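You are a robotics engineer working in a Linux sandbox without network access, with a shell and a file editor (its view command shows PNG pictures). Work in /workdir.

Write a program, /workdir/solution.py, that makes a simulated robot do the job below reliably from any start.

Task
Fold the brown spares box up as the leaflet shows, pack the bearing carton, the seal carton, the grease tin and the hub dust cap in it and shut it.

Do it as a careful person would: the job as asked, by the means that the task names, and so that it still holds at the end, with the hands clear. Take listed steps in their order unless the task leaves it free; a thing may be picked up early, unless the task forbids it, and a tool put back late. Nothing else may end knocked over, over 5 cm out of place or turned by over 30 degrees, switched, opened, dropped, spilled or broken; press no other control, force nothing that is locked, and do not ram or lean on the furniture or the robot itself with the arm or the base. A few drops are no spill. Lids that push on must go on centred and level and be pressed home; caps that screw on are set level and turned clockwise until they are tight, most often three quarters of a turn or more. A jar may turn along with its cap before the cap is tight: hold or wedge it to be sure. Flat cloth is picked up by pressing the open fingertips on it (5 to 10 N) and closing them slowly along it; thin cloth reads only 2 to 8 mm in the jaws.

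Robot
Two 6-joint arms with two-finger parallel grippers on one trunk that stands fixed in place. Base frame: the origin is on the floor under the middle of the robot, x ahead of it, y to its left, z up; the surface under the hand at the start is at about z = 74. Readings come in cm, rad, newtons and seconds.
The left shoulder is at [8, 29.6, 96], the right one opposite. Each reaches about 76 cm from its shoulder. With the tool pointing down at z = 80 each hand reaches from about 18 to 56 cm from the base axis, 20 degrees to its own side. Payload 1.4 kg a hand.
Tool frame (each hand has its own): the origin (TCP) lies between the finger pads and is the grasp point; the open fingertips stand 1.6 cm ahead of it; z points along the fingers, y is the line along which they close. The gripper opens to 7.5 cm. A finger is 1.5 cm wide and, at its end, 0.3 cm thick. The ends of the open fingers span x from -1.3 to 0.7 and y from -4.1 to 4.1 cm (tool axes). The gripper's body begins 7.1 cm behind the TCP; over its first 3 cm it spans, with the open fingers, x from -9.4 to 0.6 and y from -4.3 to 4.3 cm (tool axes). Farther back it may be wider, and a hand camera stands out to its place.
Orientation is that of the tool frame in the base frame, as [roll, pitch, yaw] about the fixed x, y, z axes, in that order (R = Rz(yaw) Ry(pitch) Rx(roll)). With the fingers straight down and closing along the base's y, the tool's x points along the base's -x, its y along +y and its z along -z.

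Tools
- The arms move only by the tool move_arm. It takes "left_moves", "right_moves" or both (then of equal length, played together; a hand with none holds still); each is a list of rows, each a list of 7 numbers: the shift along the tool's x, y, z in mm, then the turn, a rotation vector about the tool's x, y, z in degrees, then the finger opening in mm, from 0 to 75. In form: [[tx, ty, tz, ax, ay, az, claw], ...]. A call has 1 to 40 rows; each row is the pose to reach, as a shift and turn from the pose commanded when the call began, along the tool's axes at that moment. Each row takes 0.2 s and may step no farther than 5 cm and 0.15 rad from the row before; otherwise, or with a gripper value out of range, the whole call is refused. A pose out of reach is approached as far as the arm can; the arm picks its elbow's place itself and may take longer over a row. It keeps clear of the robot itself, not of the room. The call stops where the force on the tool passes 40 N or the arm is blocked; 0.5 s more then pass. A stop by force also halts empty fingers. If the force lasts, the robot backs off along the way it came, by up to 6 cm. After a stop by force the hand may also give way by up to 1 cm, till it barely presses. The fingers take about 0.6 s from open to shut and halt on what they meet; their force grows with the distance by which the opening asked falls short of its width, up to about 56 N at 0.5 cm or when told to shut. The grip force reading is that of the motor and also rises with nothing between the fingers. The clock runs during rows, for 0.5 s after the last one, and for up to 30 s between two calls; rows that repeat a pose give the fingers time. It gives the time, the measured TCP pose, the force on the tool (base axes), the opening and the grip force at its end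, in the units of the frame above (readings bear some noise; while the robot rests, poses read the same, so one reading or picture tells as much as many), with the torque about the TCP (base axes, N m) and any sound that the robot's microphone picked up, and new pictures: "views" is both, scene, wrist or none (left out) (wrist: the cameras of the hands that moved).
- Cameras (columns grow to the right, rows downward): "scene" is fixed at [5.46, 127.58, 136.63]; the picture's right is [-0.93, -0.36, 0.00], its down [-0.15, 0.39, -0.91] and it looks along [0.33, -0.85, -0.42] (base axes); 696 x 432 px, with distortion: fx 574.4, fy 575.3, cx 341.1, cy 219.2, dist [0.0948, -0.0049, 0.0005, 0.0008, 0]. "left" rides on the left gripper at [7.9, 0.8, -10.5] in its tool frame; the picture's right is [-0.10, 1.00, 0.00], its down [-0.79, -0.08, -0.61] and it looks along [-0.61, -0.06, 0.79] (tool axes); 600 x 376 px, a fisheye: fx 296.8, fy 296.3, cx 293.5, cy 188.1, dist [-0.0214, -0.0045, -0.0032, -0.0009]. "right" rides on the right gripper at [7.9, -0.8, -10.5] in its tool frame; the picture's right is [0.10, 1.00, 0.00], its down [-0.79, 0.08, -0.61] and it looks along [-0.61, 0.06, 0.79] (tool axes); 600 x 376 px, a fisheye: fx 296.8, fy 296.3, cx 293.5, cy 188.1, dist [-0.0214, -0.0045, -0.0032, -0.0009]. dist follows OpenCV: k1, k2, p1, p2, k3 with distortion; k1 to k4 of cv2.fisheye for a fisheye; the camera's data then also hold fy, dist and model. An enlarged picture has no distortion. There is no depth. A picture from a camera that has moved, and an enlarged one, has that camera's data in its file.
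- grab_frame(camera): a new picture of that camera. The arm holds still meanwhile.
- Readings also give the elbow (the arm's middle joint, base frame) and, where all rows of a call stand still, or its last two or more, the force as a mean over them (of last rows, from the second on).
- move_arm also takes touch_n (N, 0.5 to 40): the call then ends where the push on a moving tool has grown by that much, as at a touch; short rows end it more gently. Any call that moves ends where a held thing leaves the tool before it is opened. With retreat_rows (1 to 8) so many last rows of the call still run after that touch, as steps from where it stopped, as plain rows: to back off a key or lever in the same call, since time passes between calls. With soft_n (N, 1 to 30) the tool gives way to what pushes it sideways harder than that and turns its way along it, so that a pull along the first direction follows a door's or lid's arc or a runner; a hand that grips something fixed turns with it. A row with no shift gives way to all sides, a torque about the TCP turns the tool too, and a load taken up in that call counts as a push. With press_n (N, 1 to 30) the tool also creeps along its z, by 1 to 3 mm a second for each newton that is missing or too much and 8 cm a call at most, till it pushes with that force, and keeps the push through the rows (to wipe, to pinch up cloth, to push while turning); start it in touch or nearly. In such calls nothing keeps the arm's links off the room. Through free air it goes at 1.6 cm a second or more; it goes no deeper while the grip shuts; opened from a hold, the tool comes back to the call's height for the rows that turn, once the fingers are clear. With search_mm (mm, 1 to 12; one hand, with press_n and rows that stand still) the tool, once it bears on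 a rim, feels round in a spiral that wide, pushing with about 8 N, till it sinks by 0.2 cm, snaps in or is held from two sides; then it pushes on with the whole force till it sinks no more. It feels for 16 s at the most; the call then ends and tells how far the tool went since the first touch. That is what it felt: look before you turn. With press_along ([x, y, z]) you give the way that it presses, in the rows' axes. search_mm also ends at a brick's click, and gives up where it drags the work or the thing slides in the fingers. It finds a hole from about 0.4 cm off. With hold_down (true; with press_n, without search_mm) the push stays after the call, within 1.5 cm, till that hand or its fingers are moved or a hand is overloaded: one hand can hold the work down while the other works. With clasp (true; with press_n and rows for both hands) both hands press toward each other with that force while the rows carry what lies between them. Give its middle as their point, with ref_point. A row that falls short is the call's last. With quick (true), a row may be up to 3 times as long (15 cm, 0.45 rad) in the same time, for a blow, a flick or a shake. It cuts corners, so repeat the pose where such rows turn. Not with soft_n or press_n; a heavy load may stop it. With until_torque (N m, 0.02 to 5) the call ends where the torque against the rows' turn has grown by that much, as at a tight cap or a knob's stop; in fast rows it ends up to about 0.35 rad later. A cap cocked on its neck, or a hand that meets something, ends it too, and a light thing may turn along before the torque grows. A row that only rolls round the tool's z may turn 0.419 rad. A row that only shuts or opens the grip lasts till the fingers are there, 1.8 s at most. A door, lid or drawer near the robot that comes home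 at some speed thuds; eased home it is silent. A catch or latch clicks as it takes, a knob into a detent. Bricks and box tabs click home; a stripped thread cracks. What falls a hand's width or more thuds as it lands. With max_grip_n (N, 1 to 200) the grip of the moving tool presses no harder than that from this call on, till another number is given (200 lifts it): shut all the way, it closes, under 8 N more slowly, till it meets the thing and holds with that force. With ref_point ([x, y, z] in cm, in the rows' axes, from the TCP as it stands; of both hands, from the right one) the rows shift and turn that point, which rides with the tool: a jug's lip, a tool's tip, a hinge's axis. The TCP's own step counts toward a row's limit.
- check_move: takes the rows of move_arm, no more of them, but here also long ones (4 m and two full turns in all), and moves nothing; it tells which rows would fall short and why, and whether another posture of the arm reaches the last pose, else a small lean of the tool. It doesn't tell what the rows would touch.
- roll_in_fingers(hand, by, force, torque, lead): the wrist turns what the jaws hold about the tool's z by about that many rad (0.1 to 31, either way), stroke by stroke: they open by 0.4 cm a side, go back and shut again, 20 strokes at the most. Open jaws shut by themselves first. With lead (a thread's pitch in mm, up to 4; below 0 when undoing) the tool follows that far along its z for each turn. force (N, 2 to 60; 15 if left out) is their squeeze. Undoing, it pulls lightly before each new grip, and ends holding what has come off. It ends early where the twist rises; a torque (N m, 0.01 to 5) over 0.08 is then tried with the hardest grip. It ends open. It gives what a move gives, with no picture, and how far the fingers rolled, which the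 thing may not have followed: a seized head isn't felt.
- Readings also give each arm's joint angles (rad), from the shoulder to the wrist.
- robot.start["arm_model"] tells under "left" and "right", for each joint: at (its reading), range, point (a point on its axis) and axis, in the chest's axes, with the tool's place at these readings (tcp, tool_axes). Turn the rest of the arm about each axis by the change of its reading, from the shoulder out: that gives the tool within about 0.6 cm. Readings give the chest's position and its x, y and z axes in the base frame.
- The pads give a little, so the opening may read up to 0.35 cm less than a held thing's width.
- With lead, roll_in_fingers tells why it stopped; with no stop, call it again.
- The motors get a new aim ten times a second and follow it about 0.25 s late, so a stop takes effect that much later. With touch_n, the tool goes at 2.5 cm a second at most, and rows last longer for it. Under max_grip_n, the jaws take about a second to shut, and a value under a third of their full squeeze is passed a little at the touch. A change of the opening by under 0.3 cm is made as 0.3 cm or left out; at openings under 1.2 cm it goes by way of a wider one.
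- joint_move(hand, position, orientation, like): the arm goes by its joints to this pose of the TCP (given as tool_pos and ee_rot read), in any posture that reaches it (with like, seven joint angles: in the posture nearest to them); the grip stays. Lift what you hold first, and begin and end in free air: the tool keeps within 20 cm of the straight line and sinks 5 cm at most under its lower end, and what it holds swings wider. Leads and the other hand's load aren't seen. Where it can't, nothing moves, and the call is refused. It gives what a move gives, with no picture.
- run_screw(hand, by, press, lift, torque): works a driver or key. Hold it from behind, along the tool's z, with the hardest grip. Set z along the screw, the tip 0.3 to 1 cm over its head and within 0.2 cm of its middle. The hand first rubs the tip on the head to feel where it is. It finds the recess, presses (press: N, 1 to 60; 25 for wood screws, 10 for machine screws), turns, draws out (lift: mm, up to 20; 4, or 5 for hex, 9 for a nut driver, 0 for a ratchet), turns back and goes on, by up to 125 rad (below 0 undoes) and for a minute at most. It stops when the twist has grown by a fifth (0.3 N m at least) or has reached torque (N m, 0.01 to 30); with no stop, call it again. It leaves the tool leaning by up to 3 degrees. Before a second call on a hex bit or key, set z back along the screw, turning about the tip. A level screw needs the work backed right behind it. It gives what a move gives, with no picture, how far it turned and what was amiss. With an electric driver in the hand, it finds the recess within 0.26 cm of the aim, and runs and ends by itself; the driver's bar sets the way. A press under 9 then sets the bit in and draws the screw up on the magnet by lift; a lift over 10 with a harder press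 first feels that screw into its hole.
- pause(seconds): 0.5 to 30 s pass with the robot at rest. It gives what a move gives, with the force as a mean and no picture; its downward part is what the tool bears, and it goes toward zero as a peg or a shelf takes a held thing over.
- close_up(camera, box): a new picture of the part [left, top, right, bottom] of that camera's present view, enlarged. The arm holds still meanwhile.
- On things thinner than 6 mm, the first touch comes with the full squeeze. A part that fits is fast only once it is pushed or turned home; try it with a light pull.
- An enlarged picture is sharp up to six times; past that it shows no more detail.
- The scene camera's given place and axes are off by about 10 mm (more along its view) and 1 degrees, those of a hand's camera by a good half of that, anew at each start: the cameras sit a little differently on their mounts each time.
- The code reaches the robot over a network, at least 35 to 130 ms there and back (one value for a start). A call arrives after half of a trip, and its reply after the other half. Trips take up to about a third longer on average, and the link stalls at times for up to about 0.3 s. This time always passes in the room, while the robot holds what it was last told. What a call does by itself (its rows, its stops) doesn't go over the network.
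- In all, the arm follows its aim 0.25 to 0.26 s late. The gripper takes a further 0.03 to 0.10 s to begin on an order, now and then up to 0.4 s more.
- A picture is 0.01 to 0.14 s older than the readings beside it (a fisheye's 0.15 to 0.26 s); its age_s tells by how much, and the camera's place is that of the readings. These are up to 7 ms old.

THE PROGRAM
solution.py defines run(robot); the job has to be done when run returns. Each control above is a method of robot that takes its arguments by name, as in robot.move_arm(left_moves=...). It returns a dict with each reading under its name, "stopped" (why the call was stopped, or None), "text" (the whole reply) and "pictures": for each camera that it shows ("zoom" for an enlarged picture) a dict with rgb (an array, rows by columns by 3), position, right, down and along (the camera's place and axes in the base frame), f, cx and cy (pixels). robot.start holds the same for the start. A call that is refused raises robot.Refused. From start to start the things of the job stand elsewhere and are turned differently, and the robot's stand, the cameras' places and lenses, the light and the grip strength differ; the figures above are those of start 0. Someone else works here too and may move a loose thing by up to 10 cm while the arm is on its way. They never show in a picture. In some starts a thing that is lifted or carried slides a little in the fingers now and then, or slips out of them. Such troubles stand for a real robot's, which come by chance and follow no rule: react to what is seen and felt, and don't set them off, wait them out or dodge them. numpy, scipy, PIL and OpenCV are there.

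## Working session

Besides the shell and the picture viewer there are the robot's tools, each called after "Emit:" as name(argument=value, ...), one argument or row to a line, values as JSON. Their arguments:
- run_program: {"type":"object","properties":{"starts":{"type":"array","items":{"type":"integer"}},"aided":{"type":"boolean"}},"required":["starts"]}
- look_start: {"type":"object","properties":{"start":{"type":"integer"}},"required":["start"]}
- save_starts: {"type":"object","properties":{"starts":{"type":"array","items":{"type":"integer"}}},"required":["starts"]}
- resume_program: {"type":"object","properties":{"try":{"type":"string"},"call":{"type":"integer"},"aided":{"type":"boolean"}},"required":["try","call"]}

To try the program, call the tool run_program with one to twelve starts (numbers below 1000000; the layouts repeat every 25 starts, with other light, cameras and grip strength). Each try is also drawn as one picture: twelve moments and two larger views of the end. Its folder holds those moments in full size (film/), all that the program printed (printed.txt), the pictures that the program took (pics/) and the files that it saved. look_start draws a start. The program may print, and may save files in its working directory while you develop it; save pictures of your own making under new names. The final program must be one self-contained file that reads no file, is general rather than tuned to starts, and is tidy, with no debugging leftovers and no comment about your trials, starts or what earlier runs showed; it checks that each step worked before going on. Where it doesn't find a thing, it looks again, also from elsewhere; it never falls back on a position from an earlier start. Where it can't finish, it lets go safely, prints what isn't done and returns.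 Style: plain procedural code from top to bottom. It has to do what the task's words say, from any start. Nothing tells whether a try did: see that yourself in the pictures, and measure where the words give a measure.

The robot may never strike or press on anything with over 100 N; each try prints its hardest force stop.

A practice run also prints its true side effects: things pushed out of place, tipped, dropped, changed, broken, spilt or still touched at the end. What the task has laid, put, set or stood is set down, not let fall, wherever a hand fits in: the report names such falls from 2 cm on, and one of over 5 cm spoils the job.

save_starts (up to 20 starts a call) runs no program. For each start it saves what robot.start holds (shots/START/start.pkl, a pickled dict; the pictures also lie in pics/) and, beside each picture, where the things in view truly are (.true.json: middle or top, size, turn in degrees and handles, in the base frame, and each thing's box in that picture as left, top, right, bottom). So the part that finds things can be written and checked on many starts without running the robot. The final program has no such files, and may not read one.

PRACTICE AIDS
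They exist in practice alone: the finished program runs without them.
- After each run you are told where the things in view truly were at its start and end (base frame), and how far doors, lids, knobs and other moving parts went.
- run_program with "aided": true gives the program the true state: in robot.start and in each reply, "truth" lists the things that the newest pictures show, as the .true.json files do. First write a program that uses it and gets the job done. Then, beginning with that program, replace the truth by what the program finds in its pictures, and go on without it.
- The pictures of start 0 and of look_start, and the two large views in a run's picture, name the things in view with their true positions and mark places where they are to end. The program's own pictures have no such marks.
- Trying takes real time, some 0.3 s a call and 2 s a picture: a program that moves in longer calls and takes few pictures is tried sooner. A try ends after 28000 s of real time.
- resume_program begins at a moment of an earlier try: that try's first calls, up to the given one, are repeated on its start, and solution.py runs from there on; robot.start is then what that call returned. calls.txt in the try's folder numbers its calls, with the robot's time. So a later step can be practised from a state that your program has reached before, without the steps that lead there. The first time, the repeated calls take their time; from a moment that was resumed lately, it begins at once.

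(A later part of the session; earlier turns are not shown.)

```bash
cd /workdir && cat src/a_arm.py
```

```text
"""Fold the brown spares box as its leaflet shows, pack the four parts and shut it.

Lengths are in cm. The box frame has its origin on the table under the middle of the floor panel,
y toward the lid and x toward the side wall that is nearer to the robot. It is left-handed when the
lid lies to the robot's left, so that both cases are the same with the hands swapped.
"""
import re
from itertools import product

import cv2
import numpy as np
from scipy.ndimage import gaussian_filter, map_coordinates, median_filter
from scipy.optimize import least_squares
from scipy.spatial import cKDTree
from scipy.spatial.distance import cdist
from scipy.spatial.transform import Rotation

TABLE, BODY_FRONT, BODY_TOP, FAR_LIMIT = 74.0, 15.5, 89.5, 70.0
HANDS = ("left", "right")
SIDE = {"left": 1, "right": -1}
OTHER = {"left": "right", "right": "left"}
STATE = {}
ARM = {}


class Failed(Exception):
    """A step could not be done."""


# ---------------------------------------------------------------- geometry

def turn(vector):
    return cv2.Rodrigues(np.asarray(vector, float))[0]


def turn_vector(matrix):
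    return Rotation.from_matrix(matrix).as_rotvec()


def about(axis, degrees):
    return turn(unit(axis) * np.radians(degrees))


def unit(vector):
    return np.asarray(vector, float) / np.linalg.norm(vector)


def pose(position, rotation=np.eye(3)):
    matrix = np.eye(4)
    matrix[:3, :3], matrix[:3, 3] = rotation, position
    return matrix


def nudge(six):
    return pose(six[:3], turn(six[3:]))


def inverse(matrix):
    return pose(-matrix[:3, :3].T @ matrix[:3, 3], matrix[:3, :3].T)


def carry(matrix, points):
    return np.asarray(points, float) @ matrix[:3, :3].T + matrix[:3, 3]


def blend(a, b, share):
    return pose(a[:3, 3] + share * (b[:3, 3] - a[:3, 3]),
                a[:3, :3] @ turn(share * turn_vector(a[:3, :3].T @ b[:3, :3])))


def raised(tool, height):
    return pose(height * Z) @ tool


def backed(tool, distance):
    return tool @ pose(-distance * Z)


def gap(a, b):
    """Distance and angle (rad) between two poses."""
    return np.linalg.norm(a[:3, 3] - b[:3, 3]), np.linalg.norm(turn_vector(a[:3, :3].T @ b[:3, :3]))


def on_table(x, y, yaw):
    return pose([x, y, TABLE], about(Z, yaw))


def wrap(degrees):
    return (degrees + 180) % 360 - 180


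X, Y, Z = np.eye(3)
DOWN = np.diag([-1.0, 1.0, -1.0])

# ---------------------------------------------------------------- arm model

JOINT_RANGE = np.array([[-2.58, 3.01], [-1.53, 2.05], [0.45, 3.05], [-1.535, 1.535], [0.04, 3.1], [-2.059, 2.059]])
STIFFNESS = np.array([80.0, 80.0, 80.0, 10.0, 10.0, 10.0])
MOST_TRAIL = 13.8  # the arm counts as blocked when the tool trails its command by 15 cm
# Expected size of each error of an arm: foot (6), joint zeros (6), hand on the wrist (6), play (6), sag (6).
ERROR_SIZE = np.r_[[0.5] * 3, [0.012] * 3, [0.012] * 6, [1.2] * 3, [0.06] * 3, [0.002] * 6,
                   0.0, 0.002, 0.002, 0.012, 0.012, 0.0] + 1e-6
# Balls (x, y, z, radius) that hold the hand behind its fingers, in the tool frame.
HAND_BALLS = np.array([(x, y, -7.8, 1.3) for x in (-0.8, -4.4, -8) for y in (-4, -1.4, 1.4, 4)] +
                      [(-4.4, 0, -10, 3), (-4.4, 0, -13.3, 3), (-4.4, 0, -16.6, 3.8), (1.5, 0, -11, 1.8), (4.8, 0, -11.2, 1.6),
                       (8.3, 0, -11.5, 1.8)])


def joint_lines(hand):
    """A point on each joint's axis, the axis and the joint's reading with the upper arm upright and the tool down."""
    s = SIDE[hand]
    return [((6, 30 * s, 92), -s * Z, 0), ((8, 30 * s, 96), Y, 0), ((8, 30 * s, 122.4), Y, np.pi / 2),
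            ((32.5, 30 * s, 128.4), Y, np.pi / 2), ((32.5, 30 * s, 121), s * X, np.pi / 2), ((32.5, 30 * s, 117.5), s * Z, 0)]


def chain(hand, q):
    """Tool pose and joint axes (point, direction) of the ideal arm."""
    link, axes = np.eye(4), []
    for (point, axis, zero), angle in zip(joint_lines(hand), q):
        axes.append((carry(link, point), link[:3, :3] @ axis))
        rotation = turn(axis * (angle - zero))
        link = link @ pose(point - rotation @ point, rotation)
    return link @ pose([28.1, 30 * SIDE[hand], 104.37], DOWN), axes


def joint_angles(hand, tool):
    """Joint angles of the ideal arm for a tool pose; the elbow is stretched where it is too far."""
    s = SIDE[hand]
    wrist = carry(tool, [-4.4, 0, -16.63]) - [6, 30 * s, 96]
    heading = np.arctan2(wrist[1], wrist[0])
    back = turn(-heading * Z)
    wrist, x, z = back @ wrist, back @ tool[:3, 0], back @ tool[:3, 2]
    link = unit([z[0], 0, z[2]])
    reach = wrist - 7.4 * link - 2 * X
    upper, fore = 26.4, np.hypot(24.5, 6)
    bend = np.arccos(np.clip((reach[0] ** 2 + reach[2] ** 2 - upper ** 2 - fore ** 2) / (2 * upper * fore), -1, 1))
    q2 = np.arctan2(reach[0], reach[2]) - np.arctan2(fore * np.sin(bend), upper + fore * np.cos(bend))
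    q3 = bend + np.arctan2(6, 24.5)
    q4 = np.arctan2(link[0], link[2]) % (2 * np.pi) - q2 - q3
    x0 = np.array([link[2], 0, -link[0]])
    return np.array([-s * heading, q2, q3, q4, np.pi / 2 + s * np.arcsin(z[1]),
                     -s * np.arctan2(x @ np.cross(z, x0), x @ x0)])


def slack(q):
    """How far the joints are from their ends (rad)."""
    return min(np.min(q - JOINT_RANGE[:, 0]), np.min(JOINT_RANGE[:, 1] - q))


def bearing(hand, point):
    return np.degrees(np.arctan2(point[1] - 30 * SIDE[hand], point[0] - 6))


def span(hand, point):
    return np.hypot(point[0] - 6, point[1] - 30 * SIDE[hand])


def gravity_load(tool, axes):
    wrist = carry(tool, [-4.4, 0, -16.63])
    masses = [((axes[1][0] + axes[2][0]) / 2, 1.4, 2), ((axes[2][0] + axes[3][0]) / 2, 1.0, 3),
              ((axes[3][0] + wrist) / 2, 0.45, 4), (wrist + 5 * tool[:3, 2], 1.0, 6)]
    return np.array([sum(0.0981 * mass * ((at[0] - point[0]) * axis[1] - (at[1] - point[1]) * axis[0])
                         for at, mass, link in masses if link > j) for j, (point, axis) in enumerate(axes)])


def leverage(hand, q, point):
    """Joint torques (N m) for each newton along the base axes at a point of the tool."""
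    tool, axes = chain(hand, q)
    return np.array([np.cross(axis, carry(tool, point) - at) for at, axis in axes]) / 100


def give(hand, q, point, push):
    """How far the joints (rad) and the tool (cm) give way when a point of the tool pushes with a force."""
    bend = leverage(hand, q, point) @ push / STIFFNESS
    return bend, gap(chain(hand, q)[0], chain(hand, q + bend)[0])[0]


def true_tool(hand, q, lean, errors=None):
    """Where the tool really is at joint readings q, the joints having last moved the way of lean."""
    e = ARM[hand]["errors"] if errors is None else errors
    foot, wrist = pose([6, 30 * SIDE[hand], 92]), pose([-4.4, 0, -12])
    bent = q + e[6:12] + (e[18:24] - 0.002) * lean + e[24:30] * gravity_load(*chain(hand, q))
    return foot @ nudge(e[:6]) @ inverse(foot) @ chain(hand, bent)[0] @ wrist @ nudge(e[12:18]) @ inverse(wrist)


def solve(hand, target):
    """Joint readings at which the real tool is at the target."""
    ideal = target @ ARM[hand]["warp"]
    for _ in range(3):
        q = joint_angles(hand, ideal)
        ARM[hand]["warp"] = inverse(true_tool(hand, q, 0)) @ chain(hand, q)[0]
        ideal = target @ ARM[hand]["warp"]
    return joint_angles(hand, ideal)


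def read_tool(hand):
    reading = STATE["reading"]
    return pose(reading[hand + "_tool_pos"], Rotation.from_euler("xyz", reading[hand + "_ee_rot"]).as_matrix())


def read_joints(hand):
    return joint_angles(hand, read_tool(hand))


def read_lean(hand):
    return np.tanh((joint_angles(hand, ARM[hand]["command"]) - read_joints(hand)) / 0.006)


def tool_now(hand):
    return true_tool(hand, read_joints(hand), read_lean(hand))


def opening(hand):
    return STATE["reading"][hand + "_opening"]


# ---------------------------------------------------------------- motion

def call(name, **arguments):
    try:
        reply = getattr(STATE["robot"], name)(**arguments)
    except STATE["robot"].Refused as refusal:
        raise Failed(f"{name} was refused: {refusal}")
    if "time_s" in reply:
        STATE["reading"] = reply
    STATE["clicks"] += sum(line.count("click") for line in re.findall(r"heard:.*", reply["text"]))
    return reply


def start_arms(robot):
    STATE.update(robot=robot, reading=robot.start, clicks=0)
    for hand in HANDS:
        ARM[hand] = dict(errors=np.zeros(30), warp=np.eye(4), command=read_tool(hand), aim=read_tool(hand),
                         q=read_joints(hand), lean=np.zeros(6), grip=10 * min(opening(hand), 7.5),
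                         push=np.zeros(3), touch=1.6 * Z, load=np.zeros((0, 4)),
                         friction=np.array([0.005, 0.016, 0.012, 0.011, 0.009, 0.009]), lost=False, stops=0)


def play(tracks, may_stop=False, **options):
    """Run joint tracks {hand: [(q, grip, push), ...]}, one row per entry, leading each joint by its friction and load."""
    length = max(len(track) for track in tracks.values())
    rows = {}
    for hand, track in tracks.items():
        arm, rows[hand] = ARM[hand], []
        for q, grip, push in track + track[-1:] * (length - len(track)):
            arm["lean"] = np.clip(arm["lean"] + (q - arm["q"]) / 0.002, -1, 1)
            arm["q"], arm["grip"], arm["push"] = q, grip, push
            led = q + (arm["friction"] + 0.002 - arm["errors"][18:24]) * arm["lean"]
            if push.any():
                bend, trail = give(hand, q, arm["touch"], push)
                led = led + bend * min(1, MOST_TRAIL / trail)
            rows[hand].append((chain(hand, np.clip(led, *JOINT_RANGE.T))[0], grip))
        arm["row"] = rows[hand][-1]
    done = 0
    while done < length:
        for hand in HANDS:  # a stop also ends the push of the hand that holds the work down
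            if hand not in rows and ARM[hand]["push"].any() and gap(ARM[hand]["command"], ARM[hand]["row"][0])[0] > 0.1:
                rows[hand] = [ARM[hand]["row"]] * length
        steps, reached, at = {hand: [] for hand in rows}, [], {hand: ARM[hand]["command"] for hand in rows}
        for i in range(done, length):
            parts = int(max(max(np.divide(gap(at[hand], rows[hand][i][0]), (4.8, 0.145))) for hand in rows)) + 1
            reached += [i] * (parts - 1) + [i + 1]
            for hand in rows:
                goal, grip = rows[hand][i]
                steps[hand] += [(blend(at[hand], goal, (k + 1) / parts), grip) for k in range(parts)]
                at[hand] = goal
        moves = {}
        for hand in steps:
            shifts = [(inverse(ARM[hand]["command"]) @ goal, grip) for goal, grip in steps[hand][:40]]
            moves[hand + "_moves"] = [[*map(float, 10 * shift[:3, 3]), *map(float, np.degrees(turn_vector(shift[:3, :3]))),
                                       float(grip)] for shift, grip in shifts]
            ARM[hand]["command"] = steps[hand][:40][-1][0]
        reply = call("move_arm", views="none", **moves, **options)
        done, stop = reached[:40][-1], reply["stopped"] or ""
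        if stop or "out of reach" in reply["text"]:
            print("cut short:", stop or reply["text"][:300])  # dev
            for hand in HANDS if stop else steps:
                ARM[hand].update(command=read_tool(hand), lost=True)
            row = re.search(r"row (\d+)", stop)
            if "held thing left" in stop and row:
                done = reached[min(int(row[1]), len(reached)) - 1]
                continue
            for hand in tracks:
                ARM[hand]["stops"] += np.linalg.norm(ARM[hand]["push"]) > 20 and "force" in stop
                ARM[hand].update(aim=tool_now(hand), q=read_joints(hand), push=np.zeros(3))
            if may_stop:
                return
            raise Failed("a move was cut short: " + (stop or "out of reach"))


def find_command(hand):
    """After a stop the commanded pose is known only roughly: set it anew, in free air."""
    if ARM[hand]["lost"]:
        command = ARM[hand]["command"]
        call("joint_move", hand=hand, position=command[:3, 3].tolist(),
             orientation=Rotation.from_matrix(command[:3, :3]).as_euler("xyz").tolist())
        ARM[hand]["lost"] = False


def go(paths, speed=8.0, rest=0, **options):
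    """Follow straight lines through {hand: [pose or (pose, grip, push), ...]} at speed cm/s, the hands in step."""
    tracks = {hand: [] for hand in paths}
    now = {hand: (ARM[hand]["aim"], ARM[hand]["grip"], ARM[hand]["push"]) for hand in paths}
    for i in range(max(map(len, paths.values()))):
        goals = {}
        for hand, path in paths.items():
            goal = path[min(i, len(path) - 1)]
            goal = goal if isinstance(goal, tuple) else (goal,)
            goals[hand] = goal + now[hand][len(goal):]
        lengths = [max(*np.multiply(gap(now[hand][0], goal), (1, 14)), abs(grip - now[hand][1]) / 20,
                       np.linalg.norm(push - now[hand][2]) / 8) for hand, (goal, grip, push) in goals.items()]
        count = max(1, int(np.ceil(max(lengths) / (0.2 * speed) - 1e-6)))
        for hand, (goal, grip, push) in goals.items():
            for share in np.arange(1, count + 1) / count:
                q = solve(hand, blend(now[hand][0], goal, share))
                if slack(q) < -0.12:
                    raise Failed(f"the {hand} hand is at the end of its reach")
                tracks[hand].append((q, now[hand][1] + share * (grip - now[hand][1]), now[hand][2] + share * (push - now[hand][2])))
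        now = goals
    for hand in paths:
        ARM[hand]["aim"] = now[hand][0]
    play({hand: track + track[-1:] * rest for hand, track in tracks.items()}, **options)


def finger_balls(width):
    """Balls (x, y, z, radius) that hold the fingers at an opening, in the tool frame."""
    one = np.array([(0, 0.3, 0.9, 0.8), (-0.3, 0.5, -1.2, 1), (-2.3, 0.4, -0.9, 0.8), (-0.5, 0.9, -3.5, 1.3),
                    (-4.4, 0.5, -2.9, 1.1), (-0.8, 1.1, -5.7, 1.5), (-4.4, 1.1, -5.5, 1.6), (-8, 1, -5.2, 1.5)])
    one[:, 1] += width / 2
    return np.vstack([one, one * [1, -1, 1, 1]])


def arm_balls(hand, track, width):
    """Centres (for each row of joint angles) and radii of balls that hold the arm and what it carries."""
    track = np.atleast_2d(track)
    link, links = np.eye(4), []
    for (point, axis, zero), angles in zip(joint_lines(hand), track.T):
        step = np.tile(np.eye(4), (len(track), 1, 1))
        step[:, :3, :3] = Rotation.from_rotvec(np.outer(angles - zero, axis)).as_matrix()
        step[:, :3, 3] = point - step[:, :3, :3] @ point
        link = link @ step
        links.append(link)
    s = SIDE[hand]
    hand_balls = np.vstack([finger_balls(width), HAND_BALLS, ARM[hand]["load"]])
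    tool = pose([28.1, 30 * s, 104.37], DOWN) @ inverse(ARM[hand]["warp"])
    parts = [(1, [(8, 30 * s, z, 4.8) for z in (109, 116, 122.4)]),
             (2, [(8 + 24.5 * share, 30 * s, 122.4 + 6 * share, 4) for share in np.linspace(0.2, 1, 6)]),
             (3, [(32.5, 30 * s, 124.5, 3.4), (35.5, 30 * s, 121, 4), (38.5, 30 * s, 121, 4)]),
             (5, np.c_[carry(tool, hand_balls[:, :3]), hand_balls[:, 3]])]
    centres = [np.einsum("nij,mj->nmi", links[i][:, :3], np.c_[np.array(balls)[:, :3], np.ones(len(balls))]) for i, balls in parts]
    return np.concatenate(centres, 1), np.concatenate([np.array(balls)[:, 3] for _, balls in parts])


def clearance(hand, track, width, things):
    """For each row of joint angles: the least distance to the things, the table, the robot's body and the other arm."""
    centres, radii = arm_balls(hand, track, width)
    others, other_radii = arm_balls(OTHER[hand], ARM[OTHER[hand]]["q"], ARM[OTHER[hand]]["grip"] / 10)
    arms = cdist(centres.reshape(-1, 3), others[0]) - other_radii
    body = np.hypot(np.maximum(centres[..., 0] - BODY_FRONT, 0), np.maximum(centres[..., 2] - BODY_TOP, 0))
    near = [things.query(centres, distance_upper_bound=9)[0] - 0.3, centres[..., 2] - TABLE + 1, body - 1,
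            FAR_LIMIT - centres[..., 0], arms.min(1).reshape(body.shape) - 1.5]
    return np.min(np.min(near, 0) - radii, 1)


def joint_track(stops, step):
    stops = np.array(stops)
    return np.vstack([np.linspace(a, b, int(np.abs(b - a).max() / step) + 1, endpoint=False)
                      for a, b in zip(stops, stops[1:])] + [stops[-1]])


def route(hand, goal, width):
    """Joint angles to pass on the way to a pose, the shortest found that keeps clear of everything."""
    things, random = cKDTree(obstacles()), np.random.default_rng(0)
    begin, end = ARM[hand]["q"], solve(hand, goal)
    if slack(end) < -0.02:
        raise Failed(f"a pose is out of the {hand} hand's reach")
    width = max(width, ARM[hand]["grip"] / 10)
    first, last = clearance(hand, [begin, end], width, things)

    def above(q, height):
        return joint_angles(hand, raised(chain(hand, q)[0], height))

    def spare(stops):
        track = joint_track(stops, 0.04)
        travel = 0.04 * np.arange(len(track))
        wanted = np.minimum(2.0, np.minimum(first + 5 * travel, last + 5 * travel[::-1]) - 0.3)
        return np.min(clearance(hand, track, width, things) - wanted)

    ways = [[begin, end]]
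    for up, down in product((0, 5, 12, 20), repeat=2):
        ways.append([begin, above(begin, up), above(end, down), end])
    for _ in range(400):
        up, down = random.choice((0, 5, 12), 2)
        middle = begin + random.uniform(0.2, 0.8) * (end - begin) + random.normal(0, (0.4, 0.3, 0.3, 0.4, 0.4, 0.6))
        ways.append([begin, above(begin, up), middle, above(end, down), end])
    ways = [way for way in ways if all(slack(q) > min(0.03, slack(begin), slack(end)) - 0.01 for q in way)]
    ways.sort(key=lambda way: np.linalg.norm(np.diff(way, axis=0) * (3, 3, 2, 1, 1, 0.5), axis=1).sum())
    best = (-99, None)
    for way in ways:
        best = max(best, (spare(way), way), key=lambda entry: entry[0])
        if best[0] >= 0:
            break
    if best[0] < 0: print(f"  route {hand} spare {best[0]:.1f} ends {first:.1f} {last:.1f}")  # dev
    if best[0] < -1.7:
        raise Failed(f"the {hand} arm found no free way")
    return best[1]


def swing(hand, goal, grip=None, rest=1):
    """Move freely to a pose, by the joints and round everything in the way."""
    find_command(hand)
    grip = ARM[hand]["grip"] if grip is None else grip
    track = joint_track(route(hand, goal, grip / 10), 0.09)
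    ends = [track[-1] + share * (track[-2] - track[-1]) for share in (0.4, 0.1)] + [track[-1]] * (1 + rest)
    ARM[hand]["aim"] = goal
    play({hand: [(q, grip, np.zeros(3)) for q in [*track[1:-1], *ends]]})
    if max(np.divide(gap(read_tool(hand), ARM[hand]["command"]), (3.5, 0.12))) > 1:
        print("  off its command", hand, np.round(gap(read_tool(hand), ARM[hand]["command"]), 2))  # dev
        ARM[hand]["lost"] = True
        find_command(hand)


def hand_pose(hand, tip, lean_out=0.0, lean_side=0.0, roll=0.0):
    """Fingertips at a point, turned in degrees from pointing down with the camera toward the shoulder."""
    rotation = about(Z, bearing(hand, tip)) @ about(Y, -lean_out) @ about(X, lean_side) @ about(Z, roll) @ DOWN
    return backed(pose(tip, rotation), 1.6)


def rest_pose(hand):
    return hand_pose(hand, [28, 38 * SIDE[hand], 98])


def to_rest(hand):
    if gap(ARM[hand]["aim"], rest_pose(hand))[0] > 2:
        swing(hand, rest_pose(hand), rest=0)


def back_off():
    """Stop pressing, loosen the grips and lift the hands clear of the work."""
    for hand in HANDS:
        ARM[hand].update(touch=1.6 * Z, load=np.zeros((0, 4)))
        tool = tool_now(hand)
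        if tool[2, 3] < TABLE + 22:
            grip = min(10 * opening(hand) + 15, 75)
            for path in ([(tool, grip, 0 * Z), tool, backed(tool, 4)], [raised(backed(tool, 4), 5)]):
                try:
                    go({hand: path}, speed=6)
                except Failed as failure:
                    print(failure)
```

```bash
cd /workdir && cat src/b_see.py
```

```text
# ---------------------------------------------------------------- the box as hinged panels

def box_panels():
    """Each panel's parent, the middle of its crease, the way out from the crease, its length and its corners, all flat."""
    def both(half):
        return half + [(-x, y) for x, y in half[::-1]]

    rows = [("floor", None, (0, 0), Y, both([(8.65, -9.15), (8.65, 9.15)])),
            ("front wall", "floor", (0, -9.15), -Y, both([(8.8, -14.47), (8.8, -9.15)])),
            ("wall top", "front wall", (0, -14.47), -Y, both([(8.36, -15.13), (8.8, -14.47)])),
            ("inner wall", "wall top", (0, -15.13), -Y, both([(3.0, -20.24), (3.2, -20.54), (6.33, -20.54), (6.53, -20.24),
                                                              (8.09, -20.24), (8.36, -15.13)])),
            ("back wall", "floor", (0, 9.15), Y, both([(8.63, 9.15), (8.63, 14.46)])),
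            ("lid", "back wall", (0, 14.46), Y, both([(8.24, 14.46), (8.24, 31.75)])),
            ("lid flap", "lid", (0, 31.75), Y, both([(7.77, 31.75), (6.57, 36.3)]))]
    for side, s in (("near", 1), ("far", -1)):
        ear = [(9, 8.82), (13.77, 8.82), (13.77, 12.83), (12.77, 14.8), (9, 14.8)]
        wing = [(8.17, 15.14), (9, 15.34), (10, 15.93), (10.9, 16.97), (12.7, 20.13), (12.7, 29.43), (8.17, 31.02)]
        for name, parent, crease, out, corners in [
                ("side", "floor", (8.65, 0), X, [(8.65, -8.82), (13.95, -8.82), (13.95, 8.82), (8.65, 8.82)]),
                ("front ear", side + " side", (11.4, -8.82), -Y, [(x, -y) for x, y in ear[::-1]]),
                ("back ear", side + " side", (11.4, 8.82), Y, ear), ("lid wing", "lid", (8.17, 24.8), X, wing)]:
            rows.append((f"{side} {name}", parent, (s * crease[0], crease[1]), out * [s, 1, 1],
                         [(s * x, y) for x, y in corners[::s]]))
    panels = {}
    for name, parent, crease, out, corners in rows:
        crease, corners = np.r_[crease, 0.15], np.c_[corners, np.full(len(corners), 0.15)]
        length = 5.11 if name == "inner wall" else np.max((corners - crease) @ out)
        outline = corners[:, :2].astype(np.float32)
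        grid = product(*(np.arange(low, high, 1.2) for low, high in zip(outline.min(0), outline.max(0))))
        dots = [(x, y, 0.15) for x, y in grid if cv2.pointPolygonTest(outline, (float(x), float(y)), False) > 0]
        for a, b in zip(corners, np.roll(corners, 1, 0)):
            dots += list(np.linspace(a, b, int(np.linalg.norm(b - a)) + 1, endpoint=False))
        panels[name] = dict(parent=parent, crease=crease, out=out, axis=np.cross(out, Z), length=length, corners=corners,
                            dots=np.array(dots), slab=np.vstack([corners - 0.15 * Z, corners + 0.15 * Z]))
    return panels


PANELS = box_panels()
BOX = {}
PARTS = {"bearing carton": dict(width=5.4, height=2.0, square=True), "seal carton": dict(width=5.6, height=1.8, square=True),
         "grease tin": dict(width=5.0, height=2.1, square=False), "hub dust cap": dict(width=5.0, height=2.2, square=False)}


def box_frame(place=None):
    return on_table(*(BOX["place"] if place is None else place)) @ np.diag([BOX["mirror"], 1, 1, 1])


def from_box(way):
    return box_frame()[:3, :3] @ way


def panel_frames(angles):
    """What carries each panel from its flat place to its folded place, in the box frame."""
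    frames = {None: np.eye(4)}
    for name, panel in PANELS.items():
        rotation = turn(panel["axis"] * np.radians(angles[name]))
        frames[name] = frames[panel["parent"]] @ pose(panel["crease"] - rotation @ panel["crease"], rotation)
    return frames


def part_corners(name, place):
    part = PARTS[name]
    turns = np.radians(np.arange(45, 360, 90) if part["square"] else np.arange(0, 360, 15))
    rim = part["width"] / (2 ** 0.5 if part["square"] else 2) * np.c_[np.cos(turns), np.sin(turns), 0 * turns]
    return carry(on_table(*place), np.vstack([rim, rim + part["height"] * Z]))


def obstacles(but=None):
    """Points on everything that stands on the table, in the base frame."""
    points = [[(200, 0, 0)]]
    if "place" in BOX:
        frames = panel_frames(BOX["angles"])
        points += [carry(box_frame() @ frames[name], panel["dots"]) for name, panel in PANELS.items()]
    for name, part in PARTS.items():
        if "place" in part and name not in (but, STATE.get("taking")):
            top = np.split(part_corners(name, part["place"]), 2)[1]
            points += [np.linspace(top, np.roll(top, shift, 0), 6).reshape(-1, 3) for shift in (1, len(top) // 2)]
    return np.vstack(points)


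# ---------------------------------------------------------------- cameras

def camera_pose(picture):
    u, _, v = np.linalg.svd(np.array([picture["right"], picture["down"], picture["along"]], float).T)
    return pose(picture["position"], u @ v)


def project(picture, camera, points):
    local = (np.asarray(points, float) - camera[:3, 3]) @ camera[:3, :3]
    k = picture.get("dist")
    if picture.get("model") == "fisheye":
        radius = np.hypot(local[..., 0], local[..., 1]) + 1e-9
        angle = np.arctan2(radius, local[..., 2])
        a = np.minimum(angle, 1.1) ** 2
        x, y = (local[..., i] * angle * (1 + a * (k[0] + a * (k[1] + a * (k[2] + a * k[3])))) / radius for i in (0, 1))
    else:
        x, y = (local[..., i] / np.maximum(local[..., 2], 1e-3) for i in (0, 1))
        if k is not None and len(k):
            a = np.minimum(x * x + y * y, 2)
            gain = 1 + a * (k[0] + a * (k[1] + a * k[4]))
            x, y = x * gain + 2 * k[2] * x * y + k[3] * (a + 2 * x * x), y * gain + k[2] * (a + 2 * y * y) + 2 * k[3] * x * y
    return np.stack([picture["f"] * x + picture["cx"], picture.get("fy", picture["f"]) * y + picture["cy"]], -1)


def camera_now(hand):
    if hand == "scene": return STATE["scene"]  # dev
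    return tool_now(hand) @ ARM[hand]["mount"]


def snap(hand):
    """A new picture from a hand's camera, with the camera's best known pose."""
    return dict(call("grab_frame", camera=hand)["pictures"][hand], camera=camera_now(hand))


def enlarge(hand, points):
    """An enlarged picture of the part of a camera's view that holds the points."""
    whole = STATE["robot"].start["pictures"][hand]
    height, width = whole["rgb"].shape[:2]
    pixels = project(whole, camera_now(hand), points)
    low = np.clip(pixels.min(0), 0, [width - 40, height - 40])
    high = np.clip(pixels.max(0), low + 40, [width, height])
    picture = call("close_up", camera=hand, box=[*map(int, low), *map(int, high)])["pictures"]["zoom"]
    return dict(picture, camera=camera_now(hand))


def top_view(picture, xs, ys, z):
    """The picture as laid on the level plane at height z, indexed by x and y; black where it doesn't reach."""
    grid = np.stack([*np.meshgrid(xs, ys, indexing="ij"), np.full((len(xs), len(ys)), z)], -1)
    pixels = project(picture, picture["camera"], grid).astype(np.float32)
    return cv2.remap(picture["rgb"], pixels[..., 0], pixels[..., 1], cv2.INTER_LINEAR)


def card_and_table(rgb):
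    r, g, b = np.moveaxis(rgb.astype(np.float32), -1, 0)
    card = (r > 1.18 * b) & (g > 1.06 * b) & (r > 1.04 * g) & (r < 1.6 * g) & (r > 50)
    return card, (b > 1.12 * r) & (b > 40)


# ---------------------------------------------------------------- the flat blank and the calibration of the arms

HALF_OUTLINE = np.array([
    (0, -20.24), (3.0, -20.24), (3.2, -20.54), (6.33, -20.54), (6.53, -20.24), (8.09, -20.24), (8.36, -15.13),
    (8.8, -14.6), (9, -14.8), (12.77, -14.8), (13.77, -12.83), (13.77, -8.82), (13.95, -8.82), (13.95, 8.82),
    (13.77, 8.82), (13.77, 12.83), (12.77, 14.8), (9, 14.8), (9, 15.34), (10, 15.93), (10.9, 16.97), (12.7, 20.13),
    (12.7, 29.43), (8.25, 31.02), (8.24, 31.75), (7.77, 31.75), (6.57, 36.3), (0, 36.3)])
OUTLINE = np.vstack([HALF_OUTLINE, HALF_OUTLINE[::-1] * [-1, 1]])


def outline_samples():
    points, normals = [], []
    for a, b in zip(OUTLINE, OUTLINE[1:]):
        for distance in np.arange(0.4, np.linalg.norm(b - a) - 0.3, 0.5):
            along = unit(b - a)
            x, y = a + distance * along
            if not (8.9 < abs(x) < 10.5 and 14 < y < 17):
                points.append([x, y, 0.3])
                normals.append([along[1], -along[0], 0])
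    return np.array(points), np.array(normals)


def outline_edges(picture, camera, reach):
    """Where the card meets the table, within reach pixels of the outline; camera is in the box frame."""
    warmth = gaussian_filter(picture["rgb"][..., 0].astype(np.float32) - picture["rgb"][..., 2], 0.7)
    points, normals = outline_samples()
    points[np.sum((camera[:3, 3] - points) * normals, 1) > 0, 2] = 0.17
    pixels = project(picture, camera, points)
    along = project(picture, camera, points + 0.05 * np.cross(Z, normals)) - pixels
    across = along[:, ::-1] * [1, -1] / (np.linalg.norm(along, axis=1)[:, None] + 1e-9)
    across *= np.sign(np.sum((project(picture, camera, points + 0.05 * normals) - pixels) * across, 1))[:, None]
    offsets = np.arange(-reach - 3, reach + 3.01, 0.5)
    scan = pixels[:, None] + across[:, None] * offsets[:, None]
    value = map_coordinates(warmth, [scan[..., 1], scan[..., 0]], order=1, cval=np.nan)
    drop = np.nan_to_num(np.where((value[:, :-12] > 15) & (value[:, 12:] < -10), value[:, 4:-8] - value[:, 8:-4], 0))
    best = np.clip(drop.argmax(1), 1, drop.shape[1] - 2)
    before, peak, after = (drop[np.arange(len(best)), best + i] for i in (-1, 0, 1))
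    found = (peak > 18) & (peak >= before) & (peak >= after)
    offset = offsets[best + 6] + 0.25 * (before - after) / np.minimum(before - 2 * peak + after, -1e-6)
    return points[found], (pixels + across * offset[:, None])[found], across[found]


def fit_camera(picture, guess, reaches=(40, 30, 20, 10, 5, 3, 2)):
    """The camera's pose in the box frame from the flat blank's outline, its covariance and the edges that fit."""
    six = np.zeros(6)
    for reach in reaches:
        points, pixels, across = outline_edges(picture, guess @ nudge(six), reach)

        def misses(six):
            return np.r_[np.sum((project(picture, guess @ nudge(six), points) - pixels) * across, 1),
                         0.2 * six[:3], 4 * six[3:]]

        fit = least_squares(misses, six, loss="cauchy", f_scale=max(reach / 5, 0.5))
        six = fit.x
    return guess @ nudge(six), 0.6 * np.linalg.inv(fit.jac.T @ fit.jac), int(np.sum(np.abs(fit.fun[:-6]) < 0.8))


def search_blank(picture):
    """The camera's pose in the box frame, with no guess of where the blank lies, and the edges that fit."""
    xs, ys = np.arange(-15, 110, 0.8), np.arange(-85, 85, 0.8)
    card, table = card_and_table(top_view(picture, xs, ys, TABLE + 0.3))
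    seen = card.astype(np.float32) - table
    hits = []
    for yaw in range(0, 360, 4):
        shape = np.zeros((91, 91), np.uint8)
        corners = (OUTLINE - [0, 8]) @ about(Z, yaw)[:2, :2].T / 0.8 + 45
        cv2.fillPoly(shape, [np.round(corners[:, ::-1]).astype(np.int32)], 1)
        score = cv2.matchTemplate(seen, 2 * shape.astype(np.float32) - cv2.dilate(shape, np.ones((9, 9))), cv2.TM_CCORR)
        i, j = np.unravel_index(score.argmax(), score.shape)
        hits.append((score.max(), yaw, on_table(xs[i + 45], ys[j + 45], yaw) @ pose(-8 * Y)))
    best = max(hits, key=lambda hit: hit[0])
    turned = max((hit for hit in hits if abs(wrap(hit[1] - best[1])) > 150), key=lambda hit: hit[0])
    fits = [fit_camera(picture, inverse(hit[2]) @ picture["camera"]) for hit in (best, turned)]
    return max(fits, key=lambda fit: fit[2])


def find_fingertips(hand):
    """Correct the camera's place on the hand by where the open fingertips show against the card."""
    mount, half = ARM[hand]["mount"], opening(hand) / 2 + 0.156
    tips = np.array([[0.55, -half, 1.43], [0.55, half, 1.43]])
    picture = enlarge(hand, carry(tool_now(hand), [tip + [dx, dy, 0] for tip in tips for dx in (-3, 3) for dy in (-2, 2)]))
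    red = gaussian_filter(picture["rgb"][..., 0].astype(np.float32), 1.0)
    scale, seen = picture["f"] / 14, []
    for column, row in project(picture, mount, tips):
        left, top = max(int(column - 2.2 * scale), 0), max(int(row - 2.2 * scale), 0)
        part = red[top:int(row + 2.6 * scale), left:int(column + 2.2 * scale)]
        dark, bright = np.percentile(part, 2), np.median(part[:int(scale)])
        finger = cv2.morphologyEx((part < 0.62 * dark + 0.38 * bright).astype(np.uint8), cv2.MORPH_OPEN, np.ones((7, 7)))
        labels = cv2.connectedComponents(finger)[1]
        rows, columns = np.nonzero(labels == np.bincount(labels[-1], minlength=2)[1:].argmax() + 1)
        if len(rows) < 200 or rows.min() < 0.4 * scale:
            return False
        left, top = left + int(columns[rows.argmin()] - 0.4 * scale), top + int(rows.min() - 0.3 * scale)
        part = red[top:top + int(0.9 * scale), max(left, 0):left + int(0.9 * scale)]
        dark, bright = np.percentile(part, 5), np.median(part[:int(0.2 * scale)])
        rows, columns = np.nonzero(part < (dark + bright) / 2)
        if bright < 1.4 * dark or left < 0 or rows.min() < 2:
            return False
        end = rows < rows.min() + 0.2 * scale
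        seen.append([left + columns[end].mean(), top + rows[end].mean()])
    fit = least_squares(lambda six: np.r_[(project(picture, mount @ nudge(six), tips) - seen).ravel() / 0.5,
                                          six[:3] / 0.8, six[3:] / 0.008], np.zeros(6))
    if fit.cost < 15:
        ARM[hand]["mount"] = mount @ nudge(fit.x)
        for view in STATE["views"]:
            view["age"] = 0
        adjust()
    return fit.cost < 15


def adjust():
    """Fit the errors of both arms and the blank's places to all views of the flat blank."""
    views, places = STATE["views"], STATE["places"]
    size = np.r_[ERROR_SIZE, ERROR_SIZE, np.tile([30.0, 30.0, 60.0], len(places))]
    values = np.r_[ARM["left"]["errors"], ARM["right"]["errors"], np.ravel(places)]
    mean = np.r_[np.zeros(60), np.ravel(places)]

    def miss(view, values):
        hand, first = view["hand"], 30 * HANDS.index(view["hand"])
        camera = true_tool(hand, view["q"], view["lean"], values[first:first + 30]) @ ARM[hand]["mount"]
        off = inverse(on_table(*values[60:].reshape(-1, 3)[view["place"]]) @ view["camera"]) @ camera
        return view["weight"] @ np.r_[off[:3, 3], turn_vector(off[:3, :3])]

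    for _ in range(3):
        normal, pull = np.diag(size ** -2), (mean - values) / size ** 2
        for view in views:
            first, now = 30 * HANDS.index(view["hand"]), miss(view, values)
            if "slope" not in view or view["age"] < 6:
                view["slope"] = np.zeros((6, 33))
                view["free"] = np.r_[first:first + 30, 60 + 3 * view["place"] + np.arange(3)]
                for k, index in enumerate(view["free"]):
                    view["slope"][:, k] = (miss(view, values + 1e-5 * (np.arange(len(values)) == index)) - now) / 1e-5
            view["age"] += 1
            view["miss"] = np.linalg.norm(now)
            trust = 1 / (1 + (view["miss"] / 5) ** 2) if view["age"] > 2 else 1
            normal[np.ix_(view["free"], view["free"])] += trust * view["slope"].T @ view["slope"]
            pull[view["free"]] -= trust * view["slope"].T @ now
        values = values + np.linalg.solve(normal, pull)
    ARM["left"]["errors"], ARM["right"]["errors"] = values[:30], values[30:60]
    places[:] = values[60:].reshape(-1, 3).tolist()
    BOX["place"] = np.array(places[-1])
    for hand in HANDS:
        ARM[hand]["aim"] = true_tool(hand, ARM[hand]["q"], 0)


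def sight_blank(hand):
    """Add a view of the flat blank to the calibration. A blank that has moved gets a new place."""
    picture, places = snap(hand), STATE["places"]
    known = sum(view["hand"] == hand for view in STATE["views"])
    camera, spread, edges = fit_camera(picture, inverse(box_frame()) @ picture["camera"]) if places else (None, None, 0)
    if edges < 110:
        camera, spread, edges = max((camera, spread, edges), search_blank(picture), key=lambda fit: fit[2])
    if edges < 70:
        return False
    frame = picture["camera"] @ inverse(camera)
    if not places or (known >= 3 and gap(frame, box_frame())[0] > 2.0):
        places.append([frame[0, 3], frame[1, 3], np.degrees(np.arctan2(frame[1, 0], frame[0, 0]))])
    spread = spread + np.diag(np.r_[[0.05] * 3, [0.0015] * 3] ** 2)
    STATE["views"].append(dict(hand=hand, q=read_joints(hand), lean=read_lean(hand), camera=camera, age=0,
                               place=len(places) - 1, weight=np.linalg.cholesky(np.linalg.inv(spread)).T))
    adjust()
    return True


def learn_friction(hand):
    arm = ARM[hand]
    lag = (joint_angles(hand, arm["command"]) - read_joints(hand)) * arm["lean"]
    arm["lags"].append(np.where(np.abs(arm["lean"]) == 1, lag, arm["friction"]))
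    arm["friction"] = np.clip(0.92 * np.median(arm["lags"], 0), 0.002, 0.04)


def calibrate():
    """Look at the flat blank from several postures of each arm, and at the fingertips."""
    STATE.update(views=[], places=[])
    STATE["scene"] = camera_pose(STATE["robot"].start["pictures"]["scene"])  # dev
    BOX.update(angles=dict.fromkeys(PANELS, 0.0), mirror=1, pinched=dict.fromkeys(PANELS, 0))
    for hand in HANDS:
        ARM[hand]["mount"] = inverse(read_tool(hand)) @ camera_pose(STATE["robot"].start["pictures"][hand])
        ARM[hand]["lags"] = [ARM[hand]["friction"]]
    for hand in HANDS:
        swing(hand, rest_pose(hand), 75)
    postures = [((32, 10, 99), 0, 0, 35), ((36, 2, 90), 10, 0, 0), ((42, 12, 88), 15, 20, 75),
                ((40, -4, 87), 25, -20, -60), ((30, 4, 86), 0, -25, 20), ((44, 4, 88), 35, 25, -20),
                ((40, 14, 86), 5, -15, -70), ((36, -6, 88), 20, 10, 85)]
    for hand in HANDS:
        s = SIDE[hand]
        for (x, y, z), lean_out, lean_side, roll in postures:
            swing(hand, hand_pose(hand, [x, y * s, z], lean_out, lean_side * s, roll * s), rest=2)
            learn_friction(hand)
            sight_blank(hand)
        if sum(view["hand"] == hand for view in STATE["views"]) < 5:
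            raise Failed("the flat box was not found")
        for y in (1, 23, 4, 20):
            spot = carry(box_frame(), y * Y)
            away = spot - [6, 30 * s, TABLE]
            lean_out = np.clip(3 * (np.linalg.norm(away) - 42), 0, 45)
            tip = spot + 5 * (np.cos(np.radians(lean_out + 30)) * Z - np.sin(np.radians(lean_out + 30)) * unit(away))
            goal = hand_pose(hand, tip + 1.5 * Z, lean_out)
            if slack(solve(hand, goal)) > 0.03:
                swing(hand, raised(goal, 4))
                go({hand: [goal]}, rest=2)
                found = find_fingertips(hand)
                sight_blank(hand)
                go({hand: [raised(goal, 5)]})
                if found:
                    break
        else:
            raise Failed(f"the {hand} fingertips were not seen")
        swing(hand, rest_pose(hand))
    BOX["mirror"] = 1 if np.cos(np.radians(BOX["place"][2])) < 0 else -1
    BOX["hands"] = HANDS[::BOX["mirror"]]
```

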